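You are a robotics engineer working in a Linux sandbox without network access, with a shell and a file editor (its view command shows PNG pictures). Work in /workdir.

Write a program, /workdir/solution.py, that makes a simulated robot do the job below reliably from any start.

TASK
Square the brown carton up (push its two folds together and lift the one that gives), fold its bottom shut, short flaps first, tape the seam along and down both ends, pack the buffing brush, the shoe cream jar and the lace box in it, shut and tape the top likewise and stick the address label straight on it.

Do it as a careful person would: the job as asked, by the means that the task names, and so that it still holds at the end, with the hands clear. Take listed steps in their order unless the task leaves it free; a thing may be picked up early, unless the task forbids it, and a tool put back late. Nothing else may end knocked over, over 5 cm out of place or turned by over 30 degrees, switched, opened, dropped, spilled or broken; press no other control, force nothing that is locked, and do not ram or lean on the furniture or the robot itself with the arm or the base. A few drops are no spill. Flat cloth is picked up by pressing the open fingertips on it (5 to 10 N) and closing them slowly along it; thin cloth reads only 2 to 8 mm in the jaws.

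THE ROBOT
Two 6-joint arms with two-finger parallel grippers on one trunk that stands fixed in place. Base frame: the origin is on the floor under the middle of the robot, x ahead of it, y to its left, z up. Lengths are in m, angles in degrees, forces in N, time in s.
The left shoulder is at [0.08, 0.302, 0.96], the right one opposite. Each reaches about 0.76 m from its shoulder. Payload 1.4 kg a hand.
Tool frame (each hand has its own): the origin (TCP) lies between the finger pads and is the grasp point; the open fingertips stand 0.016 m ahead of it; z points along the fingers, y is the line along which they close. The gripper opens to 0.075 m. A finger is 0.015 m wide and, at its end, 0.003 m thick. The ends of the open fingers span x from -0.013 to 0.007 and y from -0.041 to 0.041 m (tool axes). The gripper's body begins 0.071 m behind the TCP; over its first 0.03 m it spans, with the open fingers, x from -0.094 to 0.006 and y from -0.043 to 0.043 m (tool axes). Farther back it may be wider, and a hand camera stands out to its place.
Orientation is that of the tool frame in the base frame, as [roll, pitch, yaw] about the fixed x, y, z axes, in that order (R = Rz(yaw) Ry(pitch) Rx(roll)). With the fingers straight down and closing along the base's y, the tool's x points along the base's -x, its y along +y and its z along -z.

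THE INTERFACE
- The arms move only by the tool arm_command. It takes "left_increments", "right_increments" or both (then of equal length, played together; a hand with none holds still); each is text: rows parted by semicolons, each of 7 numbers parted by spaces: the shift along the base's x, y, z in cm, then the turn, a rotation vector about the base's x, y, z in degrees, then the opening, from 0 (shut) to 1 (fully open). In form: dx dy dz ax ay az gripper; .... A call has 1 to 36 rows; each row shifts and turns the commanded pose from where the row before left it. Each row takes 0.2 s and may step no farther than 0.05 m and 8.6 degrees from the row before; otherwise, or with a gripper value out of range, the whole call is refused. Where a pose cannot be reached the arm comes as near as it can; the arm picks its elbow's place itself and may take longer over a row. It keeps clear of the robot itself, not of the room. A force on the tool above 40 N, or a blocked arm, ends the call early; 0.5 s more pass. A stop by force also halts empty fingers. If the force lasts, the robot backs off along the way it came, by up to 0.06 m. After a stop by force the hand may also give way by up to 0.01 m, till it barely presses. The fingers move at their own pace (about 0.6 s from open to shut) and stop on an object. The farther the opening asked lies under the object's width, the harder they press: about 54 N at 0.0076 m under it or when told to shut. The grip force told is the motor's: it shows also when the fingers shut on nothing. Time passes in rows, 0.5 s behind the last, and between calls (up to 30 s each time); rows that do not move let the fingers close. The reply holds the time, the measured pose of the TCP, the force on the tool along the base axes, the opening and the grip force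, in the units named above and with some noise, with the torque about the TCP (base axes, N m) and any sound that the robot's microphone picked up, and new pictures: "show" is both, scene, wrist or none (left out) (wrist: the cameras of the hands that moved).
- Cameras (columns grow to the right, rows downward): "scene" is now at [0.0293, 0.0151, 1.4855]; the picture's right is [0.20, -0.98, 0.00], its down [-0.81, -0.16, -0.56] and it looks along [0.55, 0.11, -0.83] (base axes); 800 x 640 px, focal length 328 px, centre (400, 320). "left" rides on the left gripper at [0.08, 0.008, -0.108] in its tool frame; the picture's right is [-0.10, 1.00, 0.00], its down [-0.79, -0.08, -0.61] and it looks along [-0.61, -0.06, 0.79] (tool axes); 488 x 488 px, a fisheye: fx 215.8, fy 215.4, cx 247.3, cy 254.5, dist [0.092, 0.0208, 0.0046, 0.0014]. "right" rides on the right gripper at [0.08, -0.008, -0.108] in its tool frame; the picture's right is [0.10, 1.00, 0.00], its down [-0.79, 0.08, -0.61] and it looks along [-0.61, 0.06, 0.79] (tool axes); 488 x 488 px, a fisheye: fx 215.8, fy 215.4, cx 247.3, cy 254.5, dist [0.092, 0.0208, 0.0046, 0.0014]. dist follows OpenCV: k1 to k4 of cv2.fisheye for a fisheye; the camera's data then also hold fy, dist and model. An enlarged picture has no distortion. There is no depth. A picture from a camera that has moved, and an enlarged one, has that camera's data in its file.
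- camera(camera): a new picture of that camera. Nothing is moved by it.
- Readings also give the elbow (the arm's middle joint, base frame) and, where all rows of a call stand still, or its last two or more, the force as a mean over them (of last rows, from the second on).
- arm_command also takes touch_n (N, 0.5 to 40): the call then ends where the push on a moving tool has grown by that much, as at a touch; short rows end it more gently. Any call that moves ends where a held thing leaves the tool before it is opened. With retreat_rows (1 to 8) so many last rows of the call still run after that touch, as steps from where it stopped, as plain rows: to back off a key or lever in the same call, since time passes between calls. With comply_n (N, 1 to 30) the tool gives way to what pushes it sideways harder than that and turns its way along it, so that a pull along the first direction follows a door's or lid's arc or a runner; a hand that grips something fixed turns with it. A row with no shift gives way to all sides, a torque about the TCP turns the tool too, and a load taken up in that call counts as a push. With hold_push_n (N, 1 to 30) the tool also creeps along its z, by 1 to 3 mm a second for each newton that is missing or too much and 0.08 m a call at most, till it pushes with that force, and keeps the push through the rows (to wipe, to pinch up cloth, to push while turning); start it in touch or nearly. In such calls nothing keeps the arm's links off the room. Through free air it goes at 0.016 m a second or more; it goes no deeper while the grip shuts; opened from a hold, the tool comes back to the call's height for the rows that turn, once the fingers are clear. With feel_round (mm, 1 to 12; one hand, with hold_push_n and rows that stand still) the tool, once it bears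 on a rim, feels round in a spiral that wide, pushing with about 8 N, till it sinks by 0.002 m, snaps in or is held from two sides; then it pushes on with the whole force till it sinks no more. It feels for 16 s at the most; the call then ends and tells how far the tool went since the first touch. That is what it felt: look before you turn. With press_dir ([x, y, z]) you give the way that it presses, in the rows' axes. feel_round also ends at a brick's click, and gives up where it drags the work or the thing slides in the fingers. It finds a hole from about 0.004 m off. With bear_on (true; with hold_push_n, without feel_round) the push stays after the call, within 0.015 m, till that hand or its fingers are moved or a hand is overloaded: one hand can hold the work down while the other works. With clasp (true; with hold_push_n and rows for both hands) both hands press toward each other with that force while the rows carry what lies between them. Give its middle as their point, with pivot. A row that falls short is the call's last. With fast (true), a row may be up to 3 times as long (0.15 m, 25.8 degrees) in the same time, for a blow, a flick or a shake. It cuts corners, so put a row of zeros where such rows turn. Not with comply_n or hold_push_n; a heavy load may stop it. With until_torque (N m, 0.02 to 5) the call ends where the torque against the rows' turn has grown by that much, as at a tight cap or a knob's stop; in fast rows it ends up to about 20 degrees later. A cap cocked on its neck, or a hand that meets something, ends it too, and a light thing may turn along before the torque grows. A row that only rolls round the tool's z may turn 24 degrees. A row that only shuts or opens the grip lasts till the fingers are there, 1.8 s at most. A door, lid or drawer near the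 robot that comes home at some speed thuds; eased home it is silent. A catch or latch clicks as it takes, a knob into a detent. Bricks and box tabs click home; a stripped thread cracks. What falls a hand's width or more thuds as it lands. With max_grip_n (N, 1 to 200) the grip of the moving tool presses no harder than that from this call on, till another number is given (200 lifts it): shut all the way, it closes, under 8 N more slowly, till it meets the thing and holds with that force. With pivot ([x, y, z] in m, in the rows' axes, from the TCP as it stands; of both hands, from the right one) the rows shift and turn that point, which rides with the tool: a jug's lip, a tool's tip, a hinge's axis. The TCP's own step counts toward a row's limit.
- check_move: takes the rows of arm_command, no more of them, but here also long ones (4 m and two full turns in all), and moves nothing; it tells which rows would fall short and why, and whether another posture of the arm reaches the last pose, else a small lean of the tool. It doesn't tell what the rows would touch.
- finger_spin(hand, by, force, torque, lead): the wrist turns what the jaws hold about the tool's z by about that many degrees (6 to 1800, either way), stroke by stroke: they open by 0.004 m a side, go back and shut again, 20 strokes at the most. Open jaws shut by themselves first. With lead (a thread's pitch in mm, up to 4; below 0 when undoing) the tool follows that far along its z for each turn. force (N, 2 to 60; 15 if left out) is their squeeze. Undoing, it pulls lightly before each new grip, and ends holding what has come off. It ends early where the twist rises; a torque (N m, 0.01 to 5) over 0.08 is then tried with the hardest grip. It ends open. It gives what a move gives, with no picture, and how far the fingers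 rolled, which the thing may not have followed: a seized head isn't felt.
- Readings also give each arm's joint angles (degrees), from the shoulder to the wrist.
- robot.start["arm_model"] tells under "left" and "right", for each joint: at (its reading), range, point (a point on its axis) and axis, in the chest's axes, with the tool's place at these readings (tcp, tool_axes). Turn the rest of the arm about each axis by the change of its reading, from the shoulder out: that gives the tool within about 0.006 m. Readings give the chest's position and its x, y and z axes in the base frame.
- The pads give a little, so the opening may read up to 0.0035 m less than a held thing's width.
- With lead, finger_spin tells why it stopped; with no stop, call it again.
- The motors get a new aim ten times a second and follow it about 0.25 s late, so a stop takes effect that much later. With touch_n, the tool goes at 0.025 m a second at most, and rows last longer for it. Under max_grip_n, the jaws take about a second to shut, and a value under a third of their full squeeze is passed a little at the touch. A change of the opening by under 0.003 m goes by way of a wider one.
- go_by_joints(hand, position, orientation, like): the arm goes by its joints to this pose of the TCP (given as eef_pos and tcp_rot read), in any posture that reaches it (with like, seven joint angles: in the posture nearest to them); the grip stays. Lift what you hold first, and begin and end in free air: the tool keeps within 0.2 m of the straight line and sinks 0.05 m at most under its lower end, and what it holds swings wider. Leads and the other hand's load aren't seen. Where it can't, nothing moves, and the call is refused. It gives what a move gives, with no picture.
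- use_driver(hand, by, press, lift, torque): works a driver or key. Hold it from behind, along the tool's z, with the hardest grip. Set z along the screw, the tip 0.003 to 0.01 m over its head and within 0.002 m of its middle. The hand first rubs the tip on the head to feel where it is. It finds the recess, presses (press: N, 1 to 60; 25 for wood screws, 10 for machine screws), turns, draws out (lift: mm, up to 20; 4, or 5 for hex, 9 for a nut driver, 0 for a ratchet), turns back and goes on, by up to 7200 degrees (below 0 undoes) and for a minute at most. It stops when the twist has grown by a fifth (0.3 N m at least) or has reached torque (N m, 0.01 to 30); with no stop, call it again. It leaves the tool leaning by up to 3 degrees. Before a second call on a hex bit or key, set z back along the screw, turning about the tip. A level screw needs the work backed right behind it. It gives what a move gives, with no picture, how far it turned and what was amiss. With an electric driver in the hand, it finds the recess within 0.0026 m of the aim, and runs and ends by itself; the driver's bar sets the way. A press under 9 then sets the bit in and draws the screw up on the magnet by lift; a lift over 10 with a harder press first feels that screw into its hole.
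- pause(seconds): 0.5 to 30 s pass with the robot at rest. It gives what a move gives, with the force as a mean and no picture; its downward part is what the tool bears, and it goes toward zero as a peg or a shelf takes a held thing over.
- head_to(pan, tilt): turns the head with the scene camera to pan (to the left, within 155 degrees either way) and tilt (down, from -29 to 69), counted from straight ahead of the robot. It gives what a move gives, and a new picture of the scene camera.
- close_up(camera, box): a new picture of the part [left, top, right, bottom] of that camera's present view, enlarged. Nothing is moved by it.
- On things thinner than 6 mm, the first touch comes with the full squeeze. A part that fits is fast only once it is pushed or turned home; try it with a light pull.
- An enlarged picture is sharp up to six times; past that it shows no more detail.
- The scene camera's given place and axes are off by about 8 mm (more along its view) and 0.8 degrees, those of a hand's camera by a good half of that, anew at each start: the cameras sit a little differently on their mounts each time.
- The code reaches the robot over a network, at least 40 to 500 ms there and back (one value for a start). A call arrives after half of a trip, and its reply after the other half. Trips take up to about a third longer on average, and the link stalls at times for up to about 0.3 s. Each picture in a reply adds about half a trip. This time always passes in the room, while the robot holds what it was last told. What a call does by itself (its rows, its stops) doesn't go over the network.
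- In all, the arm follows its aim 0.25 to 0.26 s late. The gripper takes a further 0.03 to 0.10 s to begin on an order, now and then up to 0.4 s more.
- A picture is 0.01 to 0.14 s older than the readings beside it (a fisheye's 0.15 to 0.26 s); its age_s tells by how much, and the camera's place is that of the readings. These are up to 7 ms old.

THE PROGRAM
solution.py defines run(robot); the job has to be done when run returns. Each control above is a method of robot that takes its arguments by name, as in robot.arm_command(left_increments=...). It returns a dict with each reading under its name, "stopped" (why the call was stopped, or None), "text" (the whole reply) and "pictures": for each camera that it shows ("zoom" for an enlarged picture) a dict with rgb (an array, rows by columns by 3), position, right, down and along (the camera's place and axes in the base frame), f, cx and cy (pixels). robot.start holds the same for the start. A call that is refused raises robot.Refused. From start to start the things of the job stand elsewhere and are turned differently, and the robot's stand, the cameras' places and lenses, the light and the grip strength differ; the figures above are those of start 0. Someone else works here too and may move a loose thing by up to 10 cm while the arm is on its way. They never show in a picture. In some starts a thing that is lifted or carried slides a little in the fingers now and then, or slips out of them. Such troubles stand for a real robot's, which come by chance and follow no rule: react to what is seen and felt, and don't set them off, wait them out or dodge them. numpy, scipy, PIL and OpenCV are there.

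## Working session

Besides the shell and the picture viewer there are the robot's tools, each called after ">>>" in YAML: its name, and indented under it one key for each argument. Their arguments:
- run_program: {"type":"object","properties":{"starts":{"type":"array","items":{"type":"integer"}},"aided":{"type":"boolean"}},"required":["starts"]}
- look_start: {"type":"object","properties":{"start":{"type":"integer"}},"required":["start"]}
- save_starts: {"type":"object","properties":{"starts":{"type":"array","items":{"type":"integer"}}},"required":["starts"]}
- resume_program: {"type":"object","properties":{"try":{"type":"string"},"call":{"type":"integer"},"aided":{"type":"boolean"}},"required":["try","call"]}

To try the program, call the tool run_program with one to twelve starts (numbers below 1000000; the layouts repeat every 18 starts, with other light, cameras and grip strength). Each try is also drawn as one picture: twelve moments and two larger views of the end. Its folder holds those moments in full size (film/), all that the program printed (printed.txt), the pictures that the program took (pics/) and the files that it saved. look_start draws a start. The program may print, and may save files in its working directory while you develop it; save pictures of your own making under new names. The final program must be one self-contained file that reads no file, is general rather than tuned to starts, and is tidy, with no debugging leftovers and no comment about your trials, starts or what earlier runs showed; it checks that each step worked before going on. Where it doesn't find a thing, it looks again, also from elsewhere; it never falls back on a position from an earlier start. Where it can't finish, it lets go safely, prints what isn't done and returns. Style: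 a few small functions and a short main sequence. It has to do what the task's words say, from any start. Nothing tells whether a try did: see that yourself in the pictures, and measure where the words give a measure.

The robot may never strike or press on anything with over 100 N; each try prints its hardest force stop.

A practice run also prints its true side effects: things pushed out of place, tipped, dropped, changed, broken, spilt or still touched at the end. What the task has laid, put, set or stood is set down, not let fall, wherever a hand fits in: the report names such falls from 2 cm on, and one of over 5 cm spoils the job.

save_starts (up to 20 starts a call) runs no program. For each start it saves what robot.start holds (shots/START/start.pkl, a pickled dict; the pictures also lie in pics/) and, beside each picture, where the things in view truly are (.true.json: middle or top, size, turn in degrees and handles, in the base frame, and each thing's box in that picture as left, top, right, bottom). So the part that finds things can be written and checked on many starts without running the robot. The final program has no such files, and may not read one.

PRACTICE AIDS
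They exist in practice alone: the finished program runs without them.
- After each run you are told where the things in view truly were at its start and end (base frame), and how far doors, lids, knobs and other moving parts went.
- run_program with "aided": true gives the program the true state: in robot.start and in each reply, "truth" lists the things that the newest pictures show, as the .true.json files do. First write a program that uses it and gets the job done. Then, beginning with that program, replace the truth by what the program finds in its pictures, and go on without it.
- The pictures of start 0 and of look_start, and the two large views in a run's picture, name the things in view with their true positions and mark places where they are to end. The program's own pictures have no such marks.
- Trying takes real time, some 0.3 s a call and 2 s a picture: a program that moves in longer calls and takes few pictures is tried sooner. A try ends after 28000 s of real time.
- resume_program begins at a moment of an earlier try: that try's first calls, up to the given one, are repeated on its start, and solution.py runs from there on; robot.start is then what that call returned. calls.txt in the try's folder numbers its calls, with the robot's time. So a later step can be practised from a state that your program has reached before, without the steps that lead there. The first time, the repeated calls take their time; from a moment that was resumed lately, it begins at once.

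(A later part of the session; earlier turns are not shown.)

```bash
cd /workdir; ls; ls dev; wc -l dev/*.py; cat dev/lib.py
```

```text
__pycache__
dev
pics
runs
shots
solution.py
start0
v
arms.py
ba0.py
ba1.py
ba2.py
cal.py
chk.py
clr.py
fl.py
fp.py
geo.py
gun.py
hand.py
kin0.py
lay.py
lay2.py
lay3.py
layouts.pkl
lf.py
lib.py
lib_old.py
mk.sh
mont.py
pk.py
rect.py
sq.py
st.py
ta.py
tp.py
   22 dev/arms.py
   38 dev/ba0.py
   23 dev/ba1.py
   44 dev/ba2.py
   44 dev/cal.py
   15 dev/chk.py
   21 dev/clr.py
   58 dev/fl.py
   16 dev/fp.py
   18 dev/geo.py
   16 dev/gun.py
   38 dev/hand.py
   16 dev/kin0.py
   16 dev/lay.py
   28 dev/lay2.py
   35 dev/lay3.py
   50 dev/lf.py
  190 dev/lib.py
  172 dev/lib_old.py
   15 dev/mont.py
   19 dev/pk.py
   16 dev/rect.py
   31 dev/sq.py
   25 dev/st.py
   55 dev/ta.py
   21 dev/tp.py
 1042 total
import numpy as np, cv2
from scipy.spatial.transform import Rotation as Rot
np.set_printoptions(precision=4,suppress=True,linewidth=170)
A=lambda *v: np.array(v if len(v)>1 else v[0],float)
X,Y,Z=np.eye(3)
TABLE=0.74
SIDE={'left':1,'right':-1}
LIM=np.array([[-148,173],[-88,118],[2,175],[-88,88],[2,178],[-118,118.]])
def unit(v):
    v=np.array(v,float); return v/np.linalg.norm(v)
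def rot(axis,deg): return Rot.from_rotvec(unit(axis)*np.radians(deg)).as_matrix()
def frame(z,x=None,y=None):
    z=unit(z)
    if x is None: x=np.cross(y,z)
    x=unit(x-z*np.dot(x,z)); return np.column_stack([x,np.cross(z,x),z])
DOWN=frame(-Z,-X)
def ik(hand,p,R):
    s=SIDE[hand]
    w=p-0.1663*R[:,2]-0.044*R[:,0]-A(0.06,0.3*s,0.96)
    az=np.arctan2(w[1],w[0]); e=A(np.cos(az),np.sin(az),0); n=np.cross(Z,e)
    z=R[:,2]; pitch=np.arctan2(-z[2],z@e); yaw=np.arcsin(np.clip(z@n,-1,1))
    r=w@e-0.02-0.074*np.cos(pitch); h=w[2]+0.074*np.sin(pitch)
    a,b=0.264,np.hypot(0.245,0.06); d=np.hypot(r,h)
    c=(d*d-a*a-b*b)/(2*a*b)
    if abs(c)>1: return None
    bend=np.arccos(c)
    j2=np.arctan2(r,h)-np.arctan2(b*np.sin(bend),a+b*np.cos(bend))
    j4=bend+np.arctan2(0.06,0.245)
    j5=pitch-j2-(j4-np.pi/2)
    down=-(np.sin(pitch)*e+np.cos(pitch)*Z)
    roll=np.arctan2(np.cross(down,R[:,0])@z,down@R[:,0])
    return np.degrees([-s*az,j2,j4,j5,np.pi/2+s*yaw,-s*roll])
def margin(hand,p,R):
    q=ik(hand,p,R)
    if q is None: return -99
    m=np.minimum(q-LIM[:,0],LIM[:,1]-q); m[2]=min(q[2]-22,175-q[2])
    return m.min()
def fk(hand,q):
    s=SIDE[hand]; j1,j2,j4,j5,j6,j7=np.radians(q)
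    e=A(np.cos(j1),-s*np.sin(j1),0); n=np.cross(Z,e); up=lambda t: np.sin(t)*e+np.cos(t)*Z
    ahead=up(j2+j4+j5); yaw=s*(j6-np.pi/2)
    w=A(0.06,0.3*s,0.96)+0.02*e+0.264*up(j2)+0.245*up(j2+j4)+0.06*up(j2+j4-np.pi/2)+0.074*ahead
    z=np.cos(yaw)*ahead+np.sin(yaw)*n; x=rot(z,-s*q[5])@up(j2+j4+j5+np.pi/2)
    return w+0.1663*z+0.044*x,frame(z,x)
def jac(hand,q,at=None):
    """6x6 per radian, for the point 'at' in the tool frame"""
    at=np.zeros(3) if at is None else at
    p,R=fk(hand,q); J=[]
    for d in np.eye(6)*0.01:
        p1,R1=fk(hand,q+d); J.append(np.r_[p1+R1@at-p-R@at,np.radians(ang(R1,R))]/np.radians(0.01))
    return np.array(J).T
def pose_of(r,h): return A(r[h+'_eef_pos']),Rot.from_euler('xyz',r[h+'_tcp_rot'],degrees=True).as_matrix()
def ang(R1,R2): return np.degrees(Rot.from_matrix(R1@R2.T).as_rotvec())
STIFF=A(80,80,80,10,10,10); FRICTION=A(0.25,0.55,0.6,0.45,0.4,0.33)
TIP=A(-0.003,0,0.016)
def turn(R0,R1,t): return Rot.from_rotvec(np.radians(ang(R1,R0))*t).as_matrix()@R0
def to(p=None,R=None,grip=None,push=None,at=None,finger=None):
    return {k:v for k,v in dict(p=p,R=R,grip=grip,push=push,at=at,finger=finger).items() if v is not None}
FLEX=A(0,0.05,0.05,0.6,1.3,1.3)
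CAL={k:np.zeros(15) for k in('scene','left','right')}
class Arm:
    def __init__(s,hand,r):
        s.hand=hand; s.at=np.zeros(3); s.finger=0; s.load=None; s.over=False; s.bend=np.zeros(6)
        s.grip=0 if r[hand+'_grip_force']>5 else min(1,r[hand+'_finger_gap']/0.075)
        s.read(r); s.rest()
    def read(s,r):
        s.told=pose_of(r,s.hand); q=ik(s.hand,*s.told); s.joints=np.delete(r[s.hand+'_joint angles'],2) if q is None else q
        s.qm=s.joints+CAL[s.hand][6:12]+s.bend; s.tcp,s.Rm=s.pose(s.qm); s.force=A(r[s.hand+'_ft_force']); s.gap=r[s.hand+'_finger_gap']
    def pose(s,q): p,R=fk(s.hand,q); return p+CAL[s.hand][12:],R
    def solve(s,tcp,R): return ik(s.hand,tcp-CAL[s.hand][12:],R)
    def rest(s):
        s.cmd=s.told; s.R=s.Rm; s.p=s.now(); s.push=np.zeros(3); s.bias=np.zeros(6); s.way=np.zeros(6); s.q=s.qm
    def point(s): return s.at+Y*s.finger*0.0375*s.grip
    def now(s): return s.tcp+s.Rm@s.point()
    def lag(s): return s.p-s.now()
    def use(s,at=None,finger=None):
        old=s.point()
        if at is not None: s.at=A(at); s.finger=0
        if finger is not None: s.finger=finger
        s.p=s.p+s.R@(s.point()-old)
    def row(s):
        q=s.solve(s.p-s.R@s.point(),s.R)
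        if q is None: raise RuntimeError('%s out of reach %s'%(s.hand,s.p))
        s.way=np.where(abs(q-s.q)>0.03,np.sign(q-s.q),s.way); s.q=q
        tau=jac(s.hand,q,s.point())[:3].T@s.push if s.push.any() else np.zeros(6)
        if s.load is not None: tau=tau+jac(s.hand,q,s.load[1])[2]*s.load[0]
        s.bend=-FLEX*tau; qc=q-CAL[s.hand][6:12]-s.bend+s.bias+s.way*FRICTION+np.degrees(tau/STIFF)
        over=np.maximum(LIM[:,0]-qc,qc-LIM[:,1])
        if over.max()>0 and not s.over: print('!! limit',s.hand,qc.round(),s.p)
        s.over=over.max()>0
        return (*fk(s.hand,np.clip(qc,LIM[:,0]+0.3,LIM[:,1]-0.3)),s.grip)
class Bot:
    def __init__(s,robot):
        s.robot=robot; s.r=robot.start; s.truth={}
        if 'left_eef_pos' not in s.r: s.r=robot.pause(seconds=0.5)
        s.arm={h:Arm(h,s.r) for h in SIDE}; s.L,s.R=s.arm['left'],s.arm['right']; s.note(robot.start)
    def note(s,r):
        for t in r.get('truth',[]) or []: s.truth[t['name'].replace('brown carton ','')]=t
    def go(s,left=None,right=None,v=0.2,w=40,**kw):
        paths={h:([p] if isinstance(p,dict) else p) for h,p in (('left',left),('right',right)) if p is not None}
        rows={h:[] for h in paths}
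        for i in range(max(map(len,paths.values()))):
            legs={}; n=1
            for h,path in paths.items():
                a=s.arm[h]; wp=path[i] if i<len(path) else {}
                a.use(wp.get('at'),wp.get('finger'))
                old=dict(p=a.p,R=a.R,grip=a.grip,push=a.push); new={k:wp.get(k,x) for k,x in old.items()}; new['push']=new['push']*np.ones(3)
                legs[h]=old,new
                n=max(n,np.linalg.norm(new['p']-old['p'])/(0.2*v),np.linalg.norm(ang(new['R'],old['R']))/(0.2*w),np.linalg.norm(new['push']-old['push'])/3,abs(new['grip']-old['grip'])*6*abs(a.finger))
            n=int(np.ceil(n-1e-6))
            for t in np.arange(1,n+1)/n:
                for h,(old,new) in legs.items():
                    a=s.arm[h]; a.R=turn(old['R'],new['R'],t)
                    a.p,a.grip,a.push=(old[k]+(new[k]-old[k])*t for k in('p','grip','push'))
                    rows[h].append(a.row())
        return s.send(rows,**kw)
    def send(s,rows,**kw):
        text={h:[] for h in rows}
        for poses in zip(*rows.values()):
            steps={h:np.r_[100*(p-s.arm[h].cmd[0]),ang(R,s.arm[h].cmd[1])] for h,(p,R,g) in zip(rows,poses)}
            n=int(max(max(np.linalg.norm(d[:3])/4.9,np.linalg.norm(d[3:])/8.5) for d in steps.values()))+1
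            for h,(p,R,g) in zip(rows,poses):
                text[h]+=[' '.join('%.4f'%x for x in (*steps[h]/n,g))]*n; s.arm[h].cmd=(p,R)
        for i in range(0,len(next(iter(text.values()))),36):
            s.r=s.robot.arm_command(**{h+'_increments':';'.join(t[i:i+36]) for h,t in text.items()},**kw)
            for a in s.arm.values(): a.read(s.r)
            extra=[l for l in s.r['text'].split('\n') if not l.startswith(('t:','left_','right_','chest','head pan','left joints','right joints','stops so far'))]
            if extra: print('   >> t%.0f'%s.r['t'],str(extra)[:330])
            if s.r['stopped'] or 'out of reach' in s.r['text']:
                for a in s.arm.values(): a.rest()
                return False
        return True
    def settle(s,*hands,tol=0.0012,n=3):
        for _ in range(n):
            rows={}
            for h in hands:
                a=s.arm[h]
                if np.linalg.norm(a.lag())>tol:
                    e=a.q-a.qm; flip=(abs(e)>0.12)&(e*a.way<0)
                    a.bias=a.bias+0.8*e+np.where(flip,0.6*a.way*FRICTION,0); a.way=np.where(flip,-a.way,a.way); rows[h]=[a.row()]
            if not rows: break
            s.send(rows)
    def rep(s,tag='',hands=SIDE):
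        print('%-7s t%.0f'%(tag,s.r['t']),' | '.join('%s %s lag %s %s F %s'%(h[0],s.arm[h].now().round(3),(s.arm[h].lag()*1e3).round(1),ang(s.arm[h].R,s.arm[h].Rm).round(),s.arm[h].force.round()) for h in hands))
    def cam(s,c='scene'):
        r=s.robot.camera(camera=c); s.note(r); s.last=r['pictures'][c]; return s.last
    def zoom(s,c,P,half,pic=None):
        pic=pic or s.cam(c); u,v=project(pic,P); H,W=pic['rgb'].shape[:2]; hv=half*H/W
        u=np.clip(u,half,W-half); v=np.clip(v,hv,H-hv)
        r=s.robot.close_up(camera=c,box=[int(u-half),int(v-hv),int(u+half),int(v+hv)]); s.note(r); return r['pictures']['zoom']
    def carton(s,tag='',look=True):
        s.truth={k:t for k,t in s.truth.items() if 'now' not in t and k!='brown carton'}
        if look: s.cam()
        T=s.truth; c=T.get('brown carton',{})
        print(tag,'C',c.get('centre'),c.get('yaw'),c.get('tilt'),' '.join('%s:%.0f'%(''.join(w[0] for w in k.replace('back','K').replace(' flap','').split()),t['now']) for k,t in sorted(T.items()) if 'now' in t and (abs(t['now'])>1 or 'wall' in k)))
def project(pic,P):
    d=np.asarray(P,float)-pic['position']; x,y,z=d@pic['right'],d@pic['down'],d@pic['along']
    if 'dist' in pic:
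        r=np.hypot(x,y)+1e-12; t=np.arctan2(r,z); k=pic['dist']; td=t*(1+k[0]*t**2+k[1]*t**4+k[2]*t**6+k[3]*t**8)
        return np.stack([pic['cx']+pic['f']*td*x/r,pic['cy']+pic['fy']*td*y/r],-1)
    return np.stack([pic['cx']+pic['f']*x/z,pic['cy']+pic['f']*y/z],-1)


def flat_frame(b):
    b.cam('scene'); w=b.truth['back wall']; a=-A(w['axis']); a[2]=0; a=unit(a); l=np.cross(Z,a); r=A(w['pivot']); r[2]=TABLE
    return r+l*0.37,r,a,l
def shift_thing(b,h,name,xy):
    t=b.truth[name]; c=A(t['centre']); yaw=(t['yaw']+90)%180-90
    p=A(c[0],c[1],TABLE+0.006); q=A(*xy,p[2])
    b.go(**{h:[to(p+Z*0.1,rot(Z,yaw)@DOWN,1,at=TIP),to(p+Z*0.04),to(p)]}); b.go(**{h:to(grip=0)})
    b.go(**{h:[to(p+Z*0.08),to(q+Z*0.08,DOWN),to(q)]}); b.go(**{h:to(grip=1)}); b.go(**{h:to(q+Z*0.12)})
def resync(b):
    for h,a in b.arm.items():
        b.r=b.robot.go_by_joints(hand=h,position=[float(x) for x in a.told[0]],orientation=[float(x) for x in b.r[h+'_tcp_rot']])
        p,R=a.told; a.read(b.r); a.rest(); a.cmd=(p,R)
def park(b,**kw): b.go(to(A(0.3,0.33,0.97),DOWN,1,at=(0,0,0),push=0),to(A(0.3,-0.33,0.97),DOWN,1,at=(0,0,0),push=0),**kw)
def box_frame(b):
    """centre, long axis (to the left), axis (bottom to top) from the truth"""
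    b.carton('box'); T=b.truth
    ws=[k for k in('back wall','left wall','right wall','front wall') if k in T]
    t=T['brown carton inside'] if 'brown carton inside' in T else None
    print({k:(T[k]['centre'],T[k].get('axis')) for k in ws},T.get('inside'))
def travel(b,h,p,R,grip=None,rate=9,**kw):
    a=b.arm[h]; q0,q1=a.q,a.solve(p-R@a.point(),R); rows=[]
    if grip is not None: a.grip=grip
    n=int(abs(q1-q0).max()/rate)+1
    for t in np.arange(1,n+1)/n:
        tcp,a.R=a.pose(q0+(q1-q0)*t); a.p=tcp+a.R@a.point(); rows.append(a.row())
    return b.send({h:rows},**kw)
CAL14=dict(scene=A([0.0011, 0.0007, -0.0094, -0.5238, 0.4463, -1.1016]),left=A([-0.0001, 0.005, 0.0024, 0.1415, -0.1581, -0.0679, 0.0552, 0.5086, 0.279, 2.9422, 1.1947, -6.0476, 0.0155, -0.0066, 0.0021]),right=A([-0.004, -0.0029, 0.0042, -0.154, 0.1618, -0.2078, -0.0222, 1.0205, 0.0302, -2.6403, -0.7302, 2.1214, -0.0075, -0.007, 0.0095]))
```

View /workdir/v/m.png

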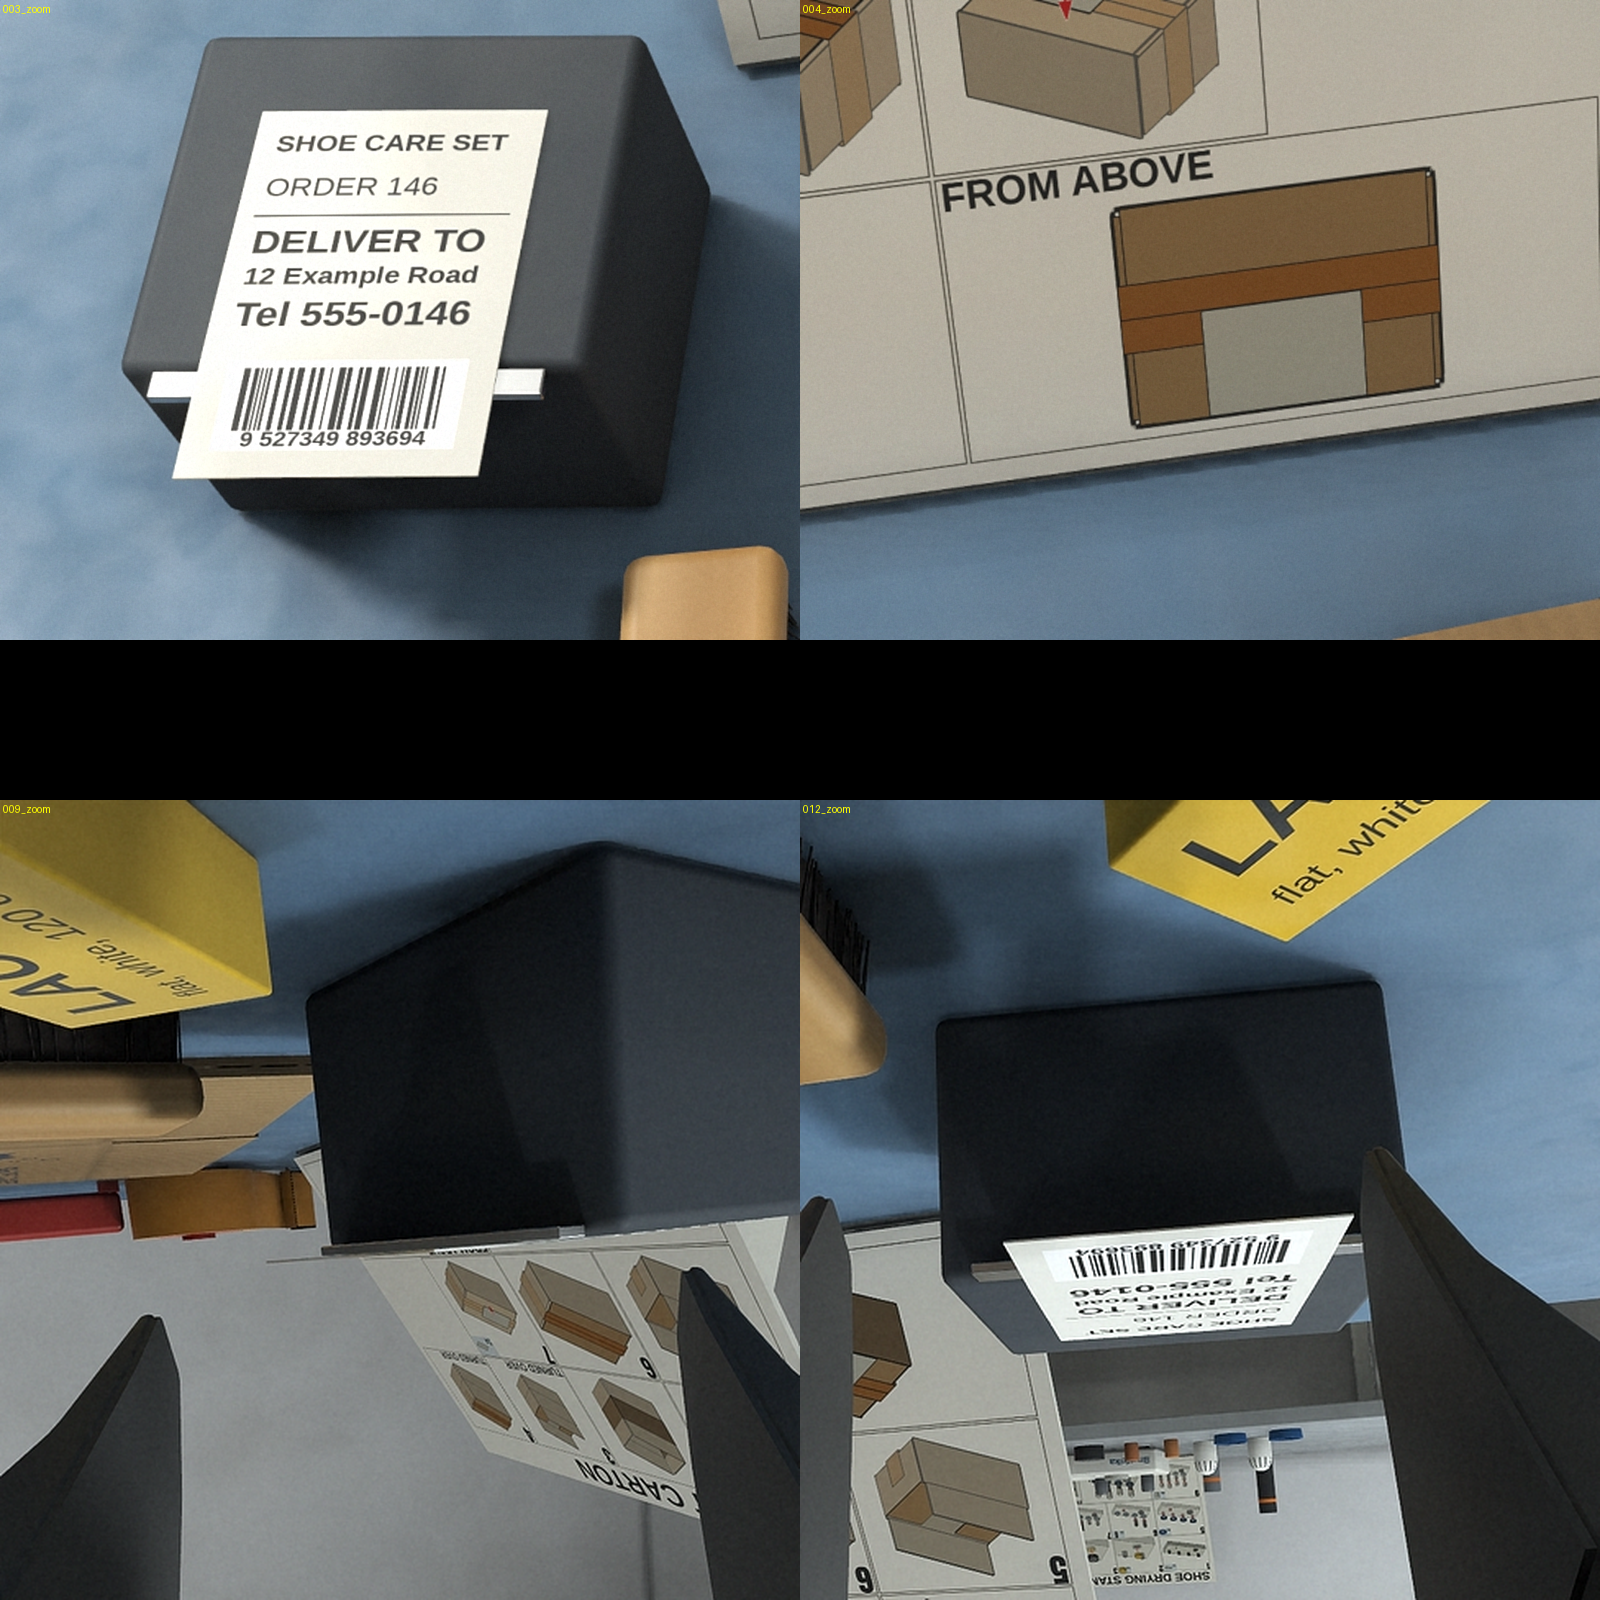

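```bash
cd /workdir; for f in lf gun sq tp fp pk; do echo "#### $f"; cat dev/$f.py; done
```

```text
#### lf
def aim(az,el,roll=0): return rot(Z,az)@rot(Y,el)@rot(X,roll)@frame(X,-Z)
def stand_pose(b,tag='look'):
    b.carton(tag); t=b.truth['brown carton']; yaw=(t['yaw']+180)%180-90; c=A(t['centre'])
    return c+rot(Z,yaw)@X*0.0765*(1 if c[2]>0.83 else -1)+Z*0.0505,yaw
def pinch(c,yaw,s,th=0,out=0,grip=None,push=0,k=1):
    F=rot(Z,yaw); Q=rot(Y,-s*th); R=F@Q@aim(-90*k,47)
    return to(c+F@(X*s*0.0765+Q@A(0,0.068*k,0.058))-R[:,2]*out,R,grip,push=-Z*push if np.isscalar(push) else push,at=(0,0,0))
def on_flap(c,yaw,s,th,r,l,off=0):
    return c+rot(Z,yaw)@(X*s*0.0765+rot(Y,-s*th)@A(s*(0.004+off),l,r))
def on_short(c,yaw,s,th,N=0,V=0,off=0,r=0.052):
    F=rot(Z,yaw); o=F@Y*s; t=np.radians(th); e=np.cos(t)*Z-o*np.sin(t); n=o*np.cos(t)+Z*np.sin(t)
    return to(c-Z*0.004+o*0.1117+e*r+n*(0.005+off),F@aim(-s*90,np.interp(th,(0,60,120),(35,55,72))),0,at=TIP,push=-n*N-Z*V)
def crease(b,h,force=5.5):
    c,yaw=stand_pose(b); F=rot(Z,yaw); s=SIDE[h]; o=F@Y*s; g='right' if s>0 else 'left'
    def step(th,N=0,V=0,off=0):
        return {h:on_short(c,yaw,s,th,N,V,off),g:to(c-Z*0.03-o*(0.1157+off),F@aim(s*90,35),0,at=TIP,push=o*N*max(np.cos(np.radians(th)),0))}
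    def go(*steps,**kw): b.go(**{k:[s[k] for s in steps] for k in SIDE},**kw)
    go(step(0,off=0.04),step(0,off=0.012),w=70); b.settle('left','right',n=1)
    go(step(0),step(5,force,2),step(15,force,2),step(30,3,2.5),step(45,2,2),step(60,1,2),step(75,0,2),step(90,0,2),step(100,0,2),v=0.05)
    go(*[step(t) for t in(90,70,50)],step(30,off=0.04),v=0.12); b.carton('free')
def deep(b,h):
    c,yaw=stand_pose(b); F=rot(Z,yaw); s=SIDE[h]; o=F@Y*s; H=c-Z*0.004+o*0.1117; g='right' if s>0 else 'left'
    def step(th,N=0,off=0,r=0.052): return {h:on_short(c,yaw,s,th,N,0,off,r),g:pinch(c,yaw,-1,push=o*N*np.cos(np.radians(th))-Z*2,k=-s)}
    def go(*steps,**kw): b.go(**{k:[s[k] for s in steps] for k in SIDE},**kw)
    b.go(**{h:[step(30,off=0.04)[h],step(45,off=0.01)[h]],g:[pinch(c,yaw,-1,0,0.06,0.45,k=-s),pinch(c,yaw,-1,k=-s)]},w=70); b.settle('left','right',n=1); b.go(**{g:to(grip=0)}); b.rep('by')
    go(step(60,1),step(75,2),step(90,2),step(105,2),step(120,2),step(132,2,r=0.055),step(141,3,r=0.057),v=0.05)
    b.robot.pause(seconds=25); c1,y1=stand_pose(b,'most')
    d=(c1-Z*0.004+rot(Z,y1)@Y*s*0.1117-b.arm[h].now()); print('   d %.0f h %.0f'%(d@o*1e3,d[2]*1e3),(c1-c).round(3),b.arm[h].force.round())
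    go(*[step(t) for t in(130,110,90,60)],step(40,off=0.04),v=0.12); b.go(**{g:to(grip=0.45,push=0)}); 
    if h=='left': b.go(**{g:pinch(c,yaw,-1,0,0.06,k=-s)})
def longs(b,xy,yaw):
    c0,yaw0=stand_pose(b); c=A(*xy,c0[2]); F=rot(Z,yaw); L,R=b.L,b.R
    b.go(pinch(c0,yaw0,-1),to(A(0.35,-0.33,1.0),aim(20,60),0,at=TIP),w=70); b.settle('left',n=1); b.go(to(grip=0)); b.rep('pinch',['left'])
    b.go([pinch(c0+(c-c0)*t,yaw0+(yaw-yaw0)*t,-1) for t in(0.33,0.66,1)],v=0.08,w=20); b.settle('left',n=1)
    b.go(pinch(c,yaw,-1,push=3)); stand_pose(b)
    for th in(15,30,42): b.go(pinch(c,yaw,-1,th,push=7),w=20); b.carton('roll%d'%th)
    b.go(pinch(c,yaw,-1,21),w=30); b.go(to(grip=0.4)); b.go(pinch(c,yaw,-1,21,0.06),v=0.1); b.carton('let go')
    c,yaw=stand_pose(b); F=rot(Z,yaw)
    def press(th,N=0,off=0,back=0): return to(on_flap(c,yaw,-1,th,0.058,-0.08-back,off),F@aim(0,55),0,at=TIP,push=F@rot(Y,th)@X*N)
    b.go([pinch(c,yaw,1,0,0.06),pinch(c,yaw,1)],[press(15,0,0.04,0.08),press(15,0,0.012)],w=70); b.settle('left','right',n=1); b.go(to(grip=0))
    need=lambda th: np.interp(th,(18,45,60,90),(0,5,6.3,8)); TH=(30,45,60,75,90)
    b.go([to(push=-F@X*0.7*need(t)*np.cos(np.radians(t))) for t in TH],[press(t,need(t)) for t in TH]+[press(90,11)],v=0.05); b.carton('near'); b.rep()
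    for th in(15,30,42): b.go(pinch(c,yaw,1,th,push=4),w=20); b.carton('roll%d'%th)
    b.go(pinch(c,yaw,1,21),w=30); b.go(to(grip=0.4)); b.go(pinch(c,yaw,1,21,0.06),v=0.1); b.carton('let go')
    c,yaw=stand_pose(b); F=rot(Z,yaw); T=F@aim(-90,52); f=1 if T[:,1]@F@X>0 else -1
    def hook(th,N=0,off=0,l=0.045): return to(on_flap(c,yaw,1,th,0.06,l,off),T,0.44,at=TIP,finger=f,push=-F@rot(Y,-th)@X*N)
    b.go([hook(15,0,0.012,0.15),hook(15,0,0.012)],w=70); b.settle('left',n=1); b.rep('by')
    for th in TH: b.go(hook(th,need(th)),v=0.05); print('   hook',th,(F.T@(L.now()-c)*1e3).round(),(F.T@L.lag()*1e3).round()); b.carton('   ')
    b.go(to(at=TIP,push=-Z*16)); b.carton('held'); b.rep()
    b.go(right=[press(90),press(90,0,0.08),to(A(0.35,-0.33,1.0),DOWN,1,at=(0,0,0))],w=70); b.carton('alone'); b.rep(); b.zoom('scene',c,90,b.last)
#### gun
ROLLER=A(0.1415,-0.0505,0.003); GRIP=A(-0.047,-0.018,-0.002); GUN_COM=A(0.02,0,0)
def gun_pose(b):
    t=b.truth['red tape gun']; print('gun',t['centre'],t['yaw'],t['tilt']); return A(t['centre']),rot(Z,t['yaw'])
def grip_frame(flip,tilt):
    g=np.radians(tilt); return frame(A(np.sin(g),0,-np.cos(g)),X*flip)
def gun_R(u,h):
    h=np.radians(h); gx=-(np.cos(h)*u+np.sin(h)*Z); gz=np.cross(Z,u); return np.column_stack([gx,np.cross(gz,gx),gz])
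def take_gun(b,flip,tilt,weight=3):
    b.cam(); c,G=gun_pose(b); K=grip_frame(flip,tilt); p=c+G@GRIP; R=b.R
    print('margin',margin('right',p,G@K),margin('right',p+Z*0.07,G@K))
    b.go(right=[to(p+Z*0.07,G@K,0.8,at=(0,0,0)),to(p+Z*0.04)],w=70); b.settle('right',n=1); b.go(right=to(p),v=0.06); b.settle('right',n=1); b.rep('at',['right'])
    b.go(right=to(grip=0)); print('gap',R.gap,b.r['right_grip_force'],b.robot.pause(seconds=0.6)['right_ft_force'])
    R.load=(weight,K.T@(GUN_COM-GRIP)); return p,G,K
def lay_gun(b,p,G,K):
    b.go(right=[to(p+Z*0.04,G@K,at=(0,0,0)),to(p+Z*0.015)],v=0.1); b.settle('right',n=1); b.rep('over',['right']); b.cam(); gun_pose(b)
    b.R.load=None; b.go(right=to(p),v=0.04); b.rep('laid',['right']); b.go(right=to(grip=0.8)); b.go(right=to(p+Z*0.08),v=0.1)
#### sq
def crack(b,hR=0.0088,force=24,dx=-0.01):
    L,R=b.L,b.R; fl,fr,a,l=flat_frame(b); fl=fl+a*dx; fr=fr+a*dx
    RL,RR=rot(a,-38)@frame(-Z,-a),rot(a,20)@frame(-Z,-a)
    pl,pr=fl+l*0.009,fr-l*0.012
    b.go([to(pl+Z*0.09,RL,1,at=TIP,finger=1),to(pl+Z*0.025)],[to(pr+Z*0.09,RR,1,at=TIP,finger=-1),to(pr+Z*0.02)]); b.settle('left','right',n=1)
    b.go(to(pl-Z*0.005),to(pr-Z*0.012),v=0.04)
    z0=R.now()[2]; pl=L.now()
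    b.go(to(pl,push=-Z*6),to(A(*pr[:2],z0+hR)),v=0.05); b.settle('right',tol=0.0008)
    b.go(right=to(R.p+l*0.045),v=0.03)
    b.go(to(L.now(),push=-Z*6-l*(force-6)),to(R.now(),push=l*force))
    s0=np.linalg.norm(L.now()-R.now())
    b.go(right=to(R.now()+Z*0.045+l*0.006),v=0.03)
    shrink=s0-np.linalg.norm(L.now()-R.now()); b.carton('shrink %.1f'%(shrink*1e3))
    return a,l,z0
def swing(b,a,l,z0,end=145):
    L,R=b.L,b.R; t=R.now(); th0=np.arcsin((t[2]-z0-0.0037)/0.15); O=t+0.15*(np.cos(th0)*l-np.sin(th0)*Z)
    def arc(th,inward,along):
        th=np.radians(th); e=-np.cos(th)*l+np.sin(th)*Z; tan=np.sin(th)*l+np.cos(th)*Z
        return to(O+0.15*e,push=-e*inward+tan*along)
    b.go(to(push=-Z*6-l*8),arc(27,14,3),v=0.05)
    b.go(to(grip=0))
    b.go([to(push=-Z*6-l*4)],[arc(40,8,3),arc(55,6,3),arc(70,4,3),arc(80,3,3),arc(90,2,2)],v=0.06); b.carton('90'); b.rep()
    b.go(right=to(R.p-Z*0.024,push=l*1.5-Z*4),v=0.04); b.carton('top'); b.rep(); b.zoom('scene',O+Z*0.07+l*0.1,130,b.last)
    b.go(to(L.now()+l*0.03+Z*0.04,push=0),v=0.08); b.go(to(L.p+Z*0.15+l*0.08)); b.carton('left off')
    top=R.now()
    def over(th,slide=0): th=np.radians(th); return to(top+0.15*(-np.cos(th)*l+(np.sin(th)-1)*Z)-l*slide,push=-Z*3)
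    b.go(right=[over(105),over(120)],v=0.06); b.carton('120'); b.rep()
    b.go(right=[over(130,0.025),over(end,0.06)],v=0.06); b.carton('end'); b.rep(); b.zoom('scene',O+Z*0.07+l*0.1,130,b.last)
    b.go(right=[over(130,0.06),over(115,0.06),over(100,0.06)],v=0.06); b.carton('back'); b.rep()
    b.go(right=to(R.p+Z*0.06-l*0.03,push=0),v=0.06); b.carton('free')
    return O
#### tp
HALF_L,HALF_W,REACH,SHUT=0.1136,0.0785,0.127,0.055
def box_R(yaw,k): return rot(Z,yaw)@rot(Y,90*k)
def rest_height(R,shut): return TABLE+abs(R[2,2])*HALF_W+max(R[2,0]*(SHUT if shut else REACH),-R[2,0]*REACH)
def tip(b,xy0,yaw0,k,xy1,yaw1,shut=False,turn=1,force=10,spot=(0.01,0,0)):
    def pose(h,t,style,lift=0,out=0,push=0):
        s=SIDE[h]; yaw=yaw0+(yaw1-yaw0)*t; R=box_R(yaw,k+turn*t); phi,iota=style
        C=A(*(A(xy0)+(A(xy1)-A(xy0))*t),rest_height(R,shut)+lift)
        T=box_R(yaw,phi/90+turn*t)@frame(rot(Z,-s*iota)@X,y=-s*Z)
        return to(C+R@(A(spot)+Y*s*(HALF_L+out)),T,0.85,push=-s*R[:,1]*push,at=TIP)
    marks=[(0,0,0.03),(0,0,0),(0.4,0.018,0),(0.7,0.018,0),(1,0.018,0),(1,0,0.03)]
    def score(h,style): return min(margin(h,w['p']-w['R']@TIP,w['R']) for w in (pose(h,m[0],style,*m[1:]) for m in marks))
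    style={h:max(((p,i) for p in range(15,60 if turn else 95,5) for i in(35,45,55,65)),key=lambda s:score(h,s)) for h in SIDE}
    print(style,[round(score(h,style[h])) for h in SIDE])
    def go(*steps,**kw): b.go(*[[pose(h,t,style[h],*rest) for t,*rest in steps] for h in SIDE],**kw)
    go((0,0.07,0.05),(0,0,0.025),w=60); b.settle('left','right',n=1); b.rep('beside')
    go((0,0,0),v=0.04); go((0,0,0,force)); b.rep('clasp')
    go(*[(t,0.018,0,force) for t in np.linspace(0,1,10)],v=0.1,w=30); b.carton('turned'); b.rep()
    go((1,-0.003,0,force),v=0.04); b.carton('down'); b.rep()
    go((1,0,0),(1,0,0.03),v=0.06)
    b.go(*[to(a.p+Z*0.04+(SIDE[h]*Y-X)*0.05,turn_toward(a.R)) for h,a in b.arm.items()]); b.carton('free')
def turn_toward(R): return turn(R,frame(A(0.5,0,-1),-X),0.5)
#### fp
def stow_gun(b,K,c,yaw):
    G=rot(Z,yaw); b.R.use((0,0,0)); b.R.load=(4,K.T@(GUN_COM-GRIP))
    b.go(right=[to(A(0.42,-0.40,0.92),rot(Z,-140)@K),to(c+G@GRIP+Z*0.08,G@K)]); lay_gun(b,c+G@GRIP,G,K)
def slide(b,c0,yaw0,xy,yaw1,force=5):
    c1=A(*xy,c0[2])
    def pose(h,t,style,out=0,push=0,back=0):
        s=SIDE[h]; F=rot(Z,yaw0+(yaw1-yaw0)*t); o=F@Y*s; T=F@aim(-s*style[0],style[1])
        return to(c0+(c1-c0)*t-Z*0.05-F@X*0.05+o*(HALF_L+out)-T[:,2]*back,T,0,at=TIP,push=-o*push)
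    marks=[(0,0.02,0,0.08),(0,0),(0.5,0),(1,0),(1,0.02,0,0.08)]
    def score(h,style): return min(margin(h,w['p']-w['R']@TIP,w['R']) for w in (pose(h,m[0],style,*m[1:]) for m in marks))
    style={h:max(((p,i) for p in(30,40,50,60) for i in(30,40,50,60)),key=lambda s:score(h,s)) for h in SIDE}
    print(style,[round(score(h,style[h])) for h in SIDE])
    def go(*steps,**kw): b.go(*[[pose(h,t,style[h],*rest) for t,*rest in steps] for h in SIDE],**kw)
    go((0,0.02,0,0.08),(0,0.02),w=60); b.settle('left','right',n=1); go((0,0),(0,0,force),v=0.04); b.rep('clasp')
    go(*[(t,0,force) for t in np.linspace(0,1,5)],v=0.08,w=20); b.rep('slid'); stand_pose(b,'slid')
    go((1,0),(1,0.02),(1,0.02,0,0.08),v=0.1); stand_pose(b,'free')
#### pk
def lean(h,pitch,roll): s=SIDE[h]; return rot(Y,-roll)@rot(X,-s*pitch)@frame(-Z,Y*s)
PLACES={'buffing brush':('left',0.043,0.0,0,22,0,0.012,0.042),'shoe cream jar':('right',-0.008,0.022,12,0,0,0.024,0.052),'lace box':('left',-0.008,-0.035,20,0,-0.023,0.018,0.045)}
def pack(b,name):
    h,x,l,pitch,roll,off,up,width=PLACES[name]; a=b.arm[h]; s=SIDE[h]; up=max(up,0.021)
    b.cam(); t=b.truth[name]; c=A(*t['centre'][:2],TABLE+up)
    turns=(t['yaw']-90,t['yaw']+90) if 'jar' not in name else range(-180,180,15)
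    poses=[(c-rot(Z,w)@Y*off,rot(Z,w)@lean(h,pitch,0)) for w in turns]
    p,T=max(poses,key=lambda w:min(margin(h,*w),margin(h,w[0]+Z*0.08,w[1]))); print(name,'margin',margin(h,p,T))
    a.use((0,0,0)); travel(b,h,p+Z*0.12,T,1); b.go(**{h:to(p+Z*0.04)}); b.settle(h,n=1); b.go(**{h:to(p)},v=0.08); b.settle(h,n=1); b.go(**{h:to(grip=0)},max_grip_n=20); b.robot.pause(seconds=0.6)
    b.go(**{h:to(p+Z*0.15)}); print('gap',a.gap,b.r[h+'_grip_force'])
    c,yaw=stand_pose(b); F=rot(Z,yaw)
    def at(x,l,z,pitch,roll): return to(A(*(c+F@A(x,l,0))[:2],z),F@lean(h,pitch,roll))
    floor=0.7477+up+0.004*(roll>0); path=[(-0.01,s*0.0,0.965,pitch+18,22),(x*0.4,l*0.5,0.90,pitch+6,10+roll*0.3),(x*0.8,l,0.85,pitch,roll*0.7),(x,l,floor+0.02,pitch,roll)]
    print('margins',[round(margin(h,w['p'],w['R'])) for w in (at(*w) for w in path)])
    b.go(**{h:[to(A(0.36,s*0.22,0.97),at(*path[0])['R']),at(*path[0])]},w=50); b.settle(h,n=1)
    for w in path[1:]: b.go(**{h:at(*w)},v=0.08); b.rep('in',[h])
    b.settle(h,n=1); b.go(**{h:at(x,l,floor-0.003,pitch,roll)},v=0.04); b.rep('down',[h]); b.cam(); print(b.truth.get(name))
    b.go(**{h:to(grip=(width+0.008)/0.075)},max_grip_n=200); b.go(**{h:[at(*w) for w in path[::-1]]},v=0.1); b.go(**{h:to(A(0.33,s*0.3,0.98),DOWN,1)},w=60)
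    print('moved',stand_pose(b)[0]-c); print(name,F.T@(A(b.truth[name]['centre'])-c) if name in b.truth else None,b.truth[name]['tilt']); b.zoom('scene',c,80,b.last)
```

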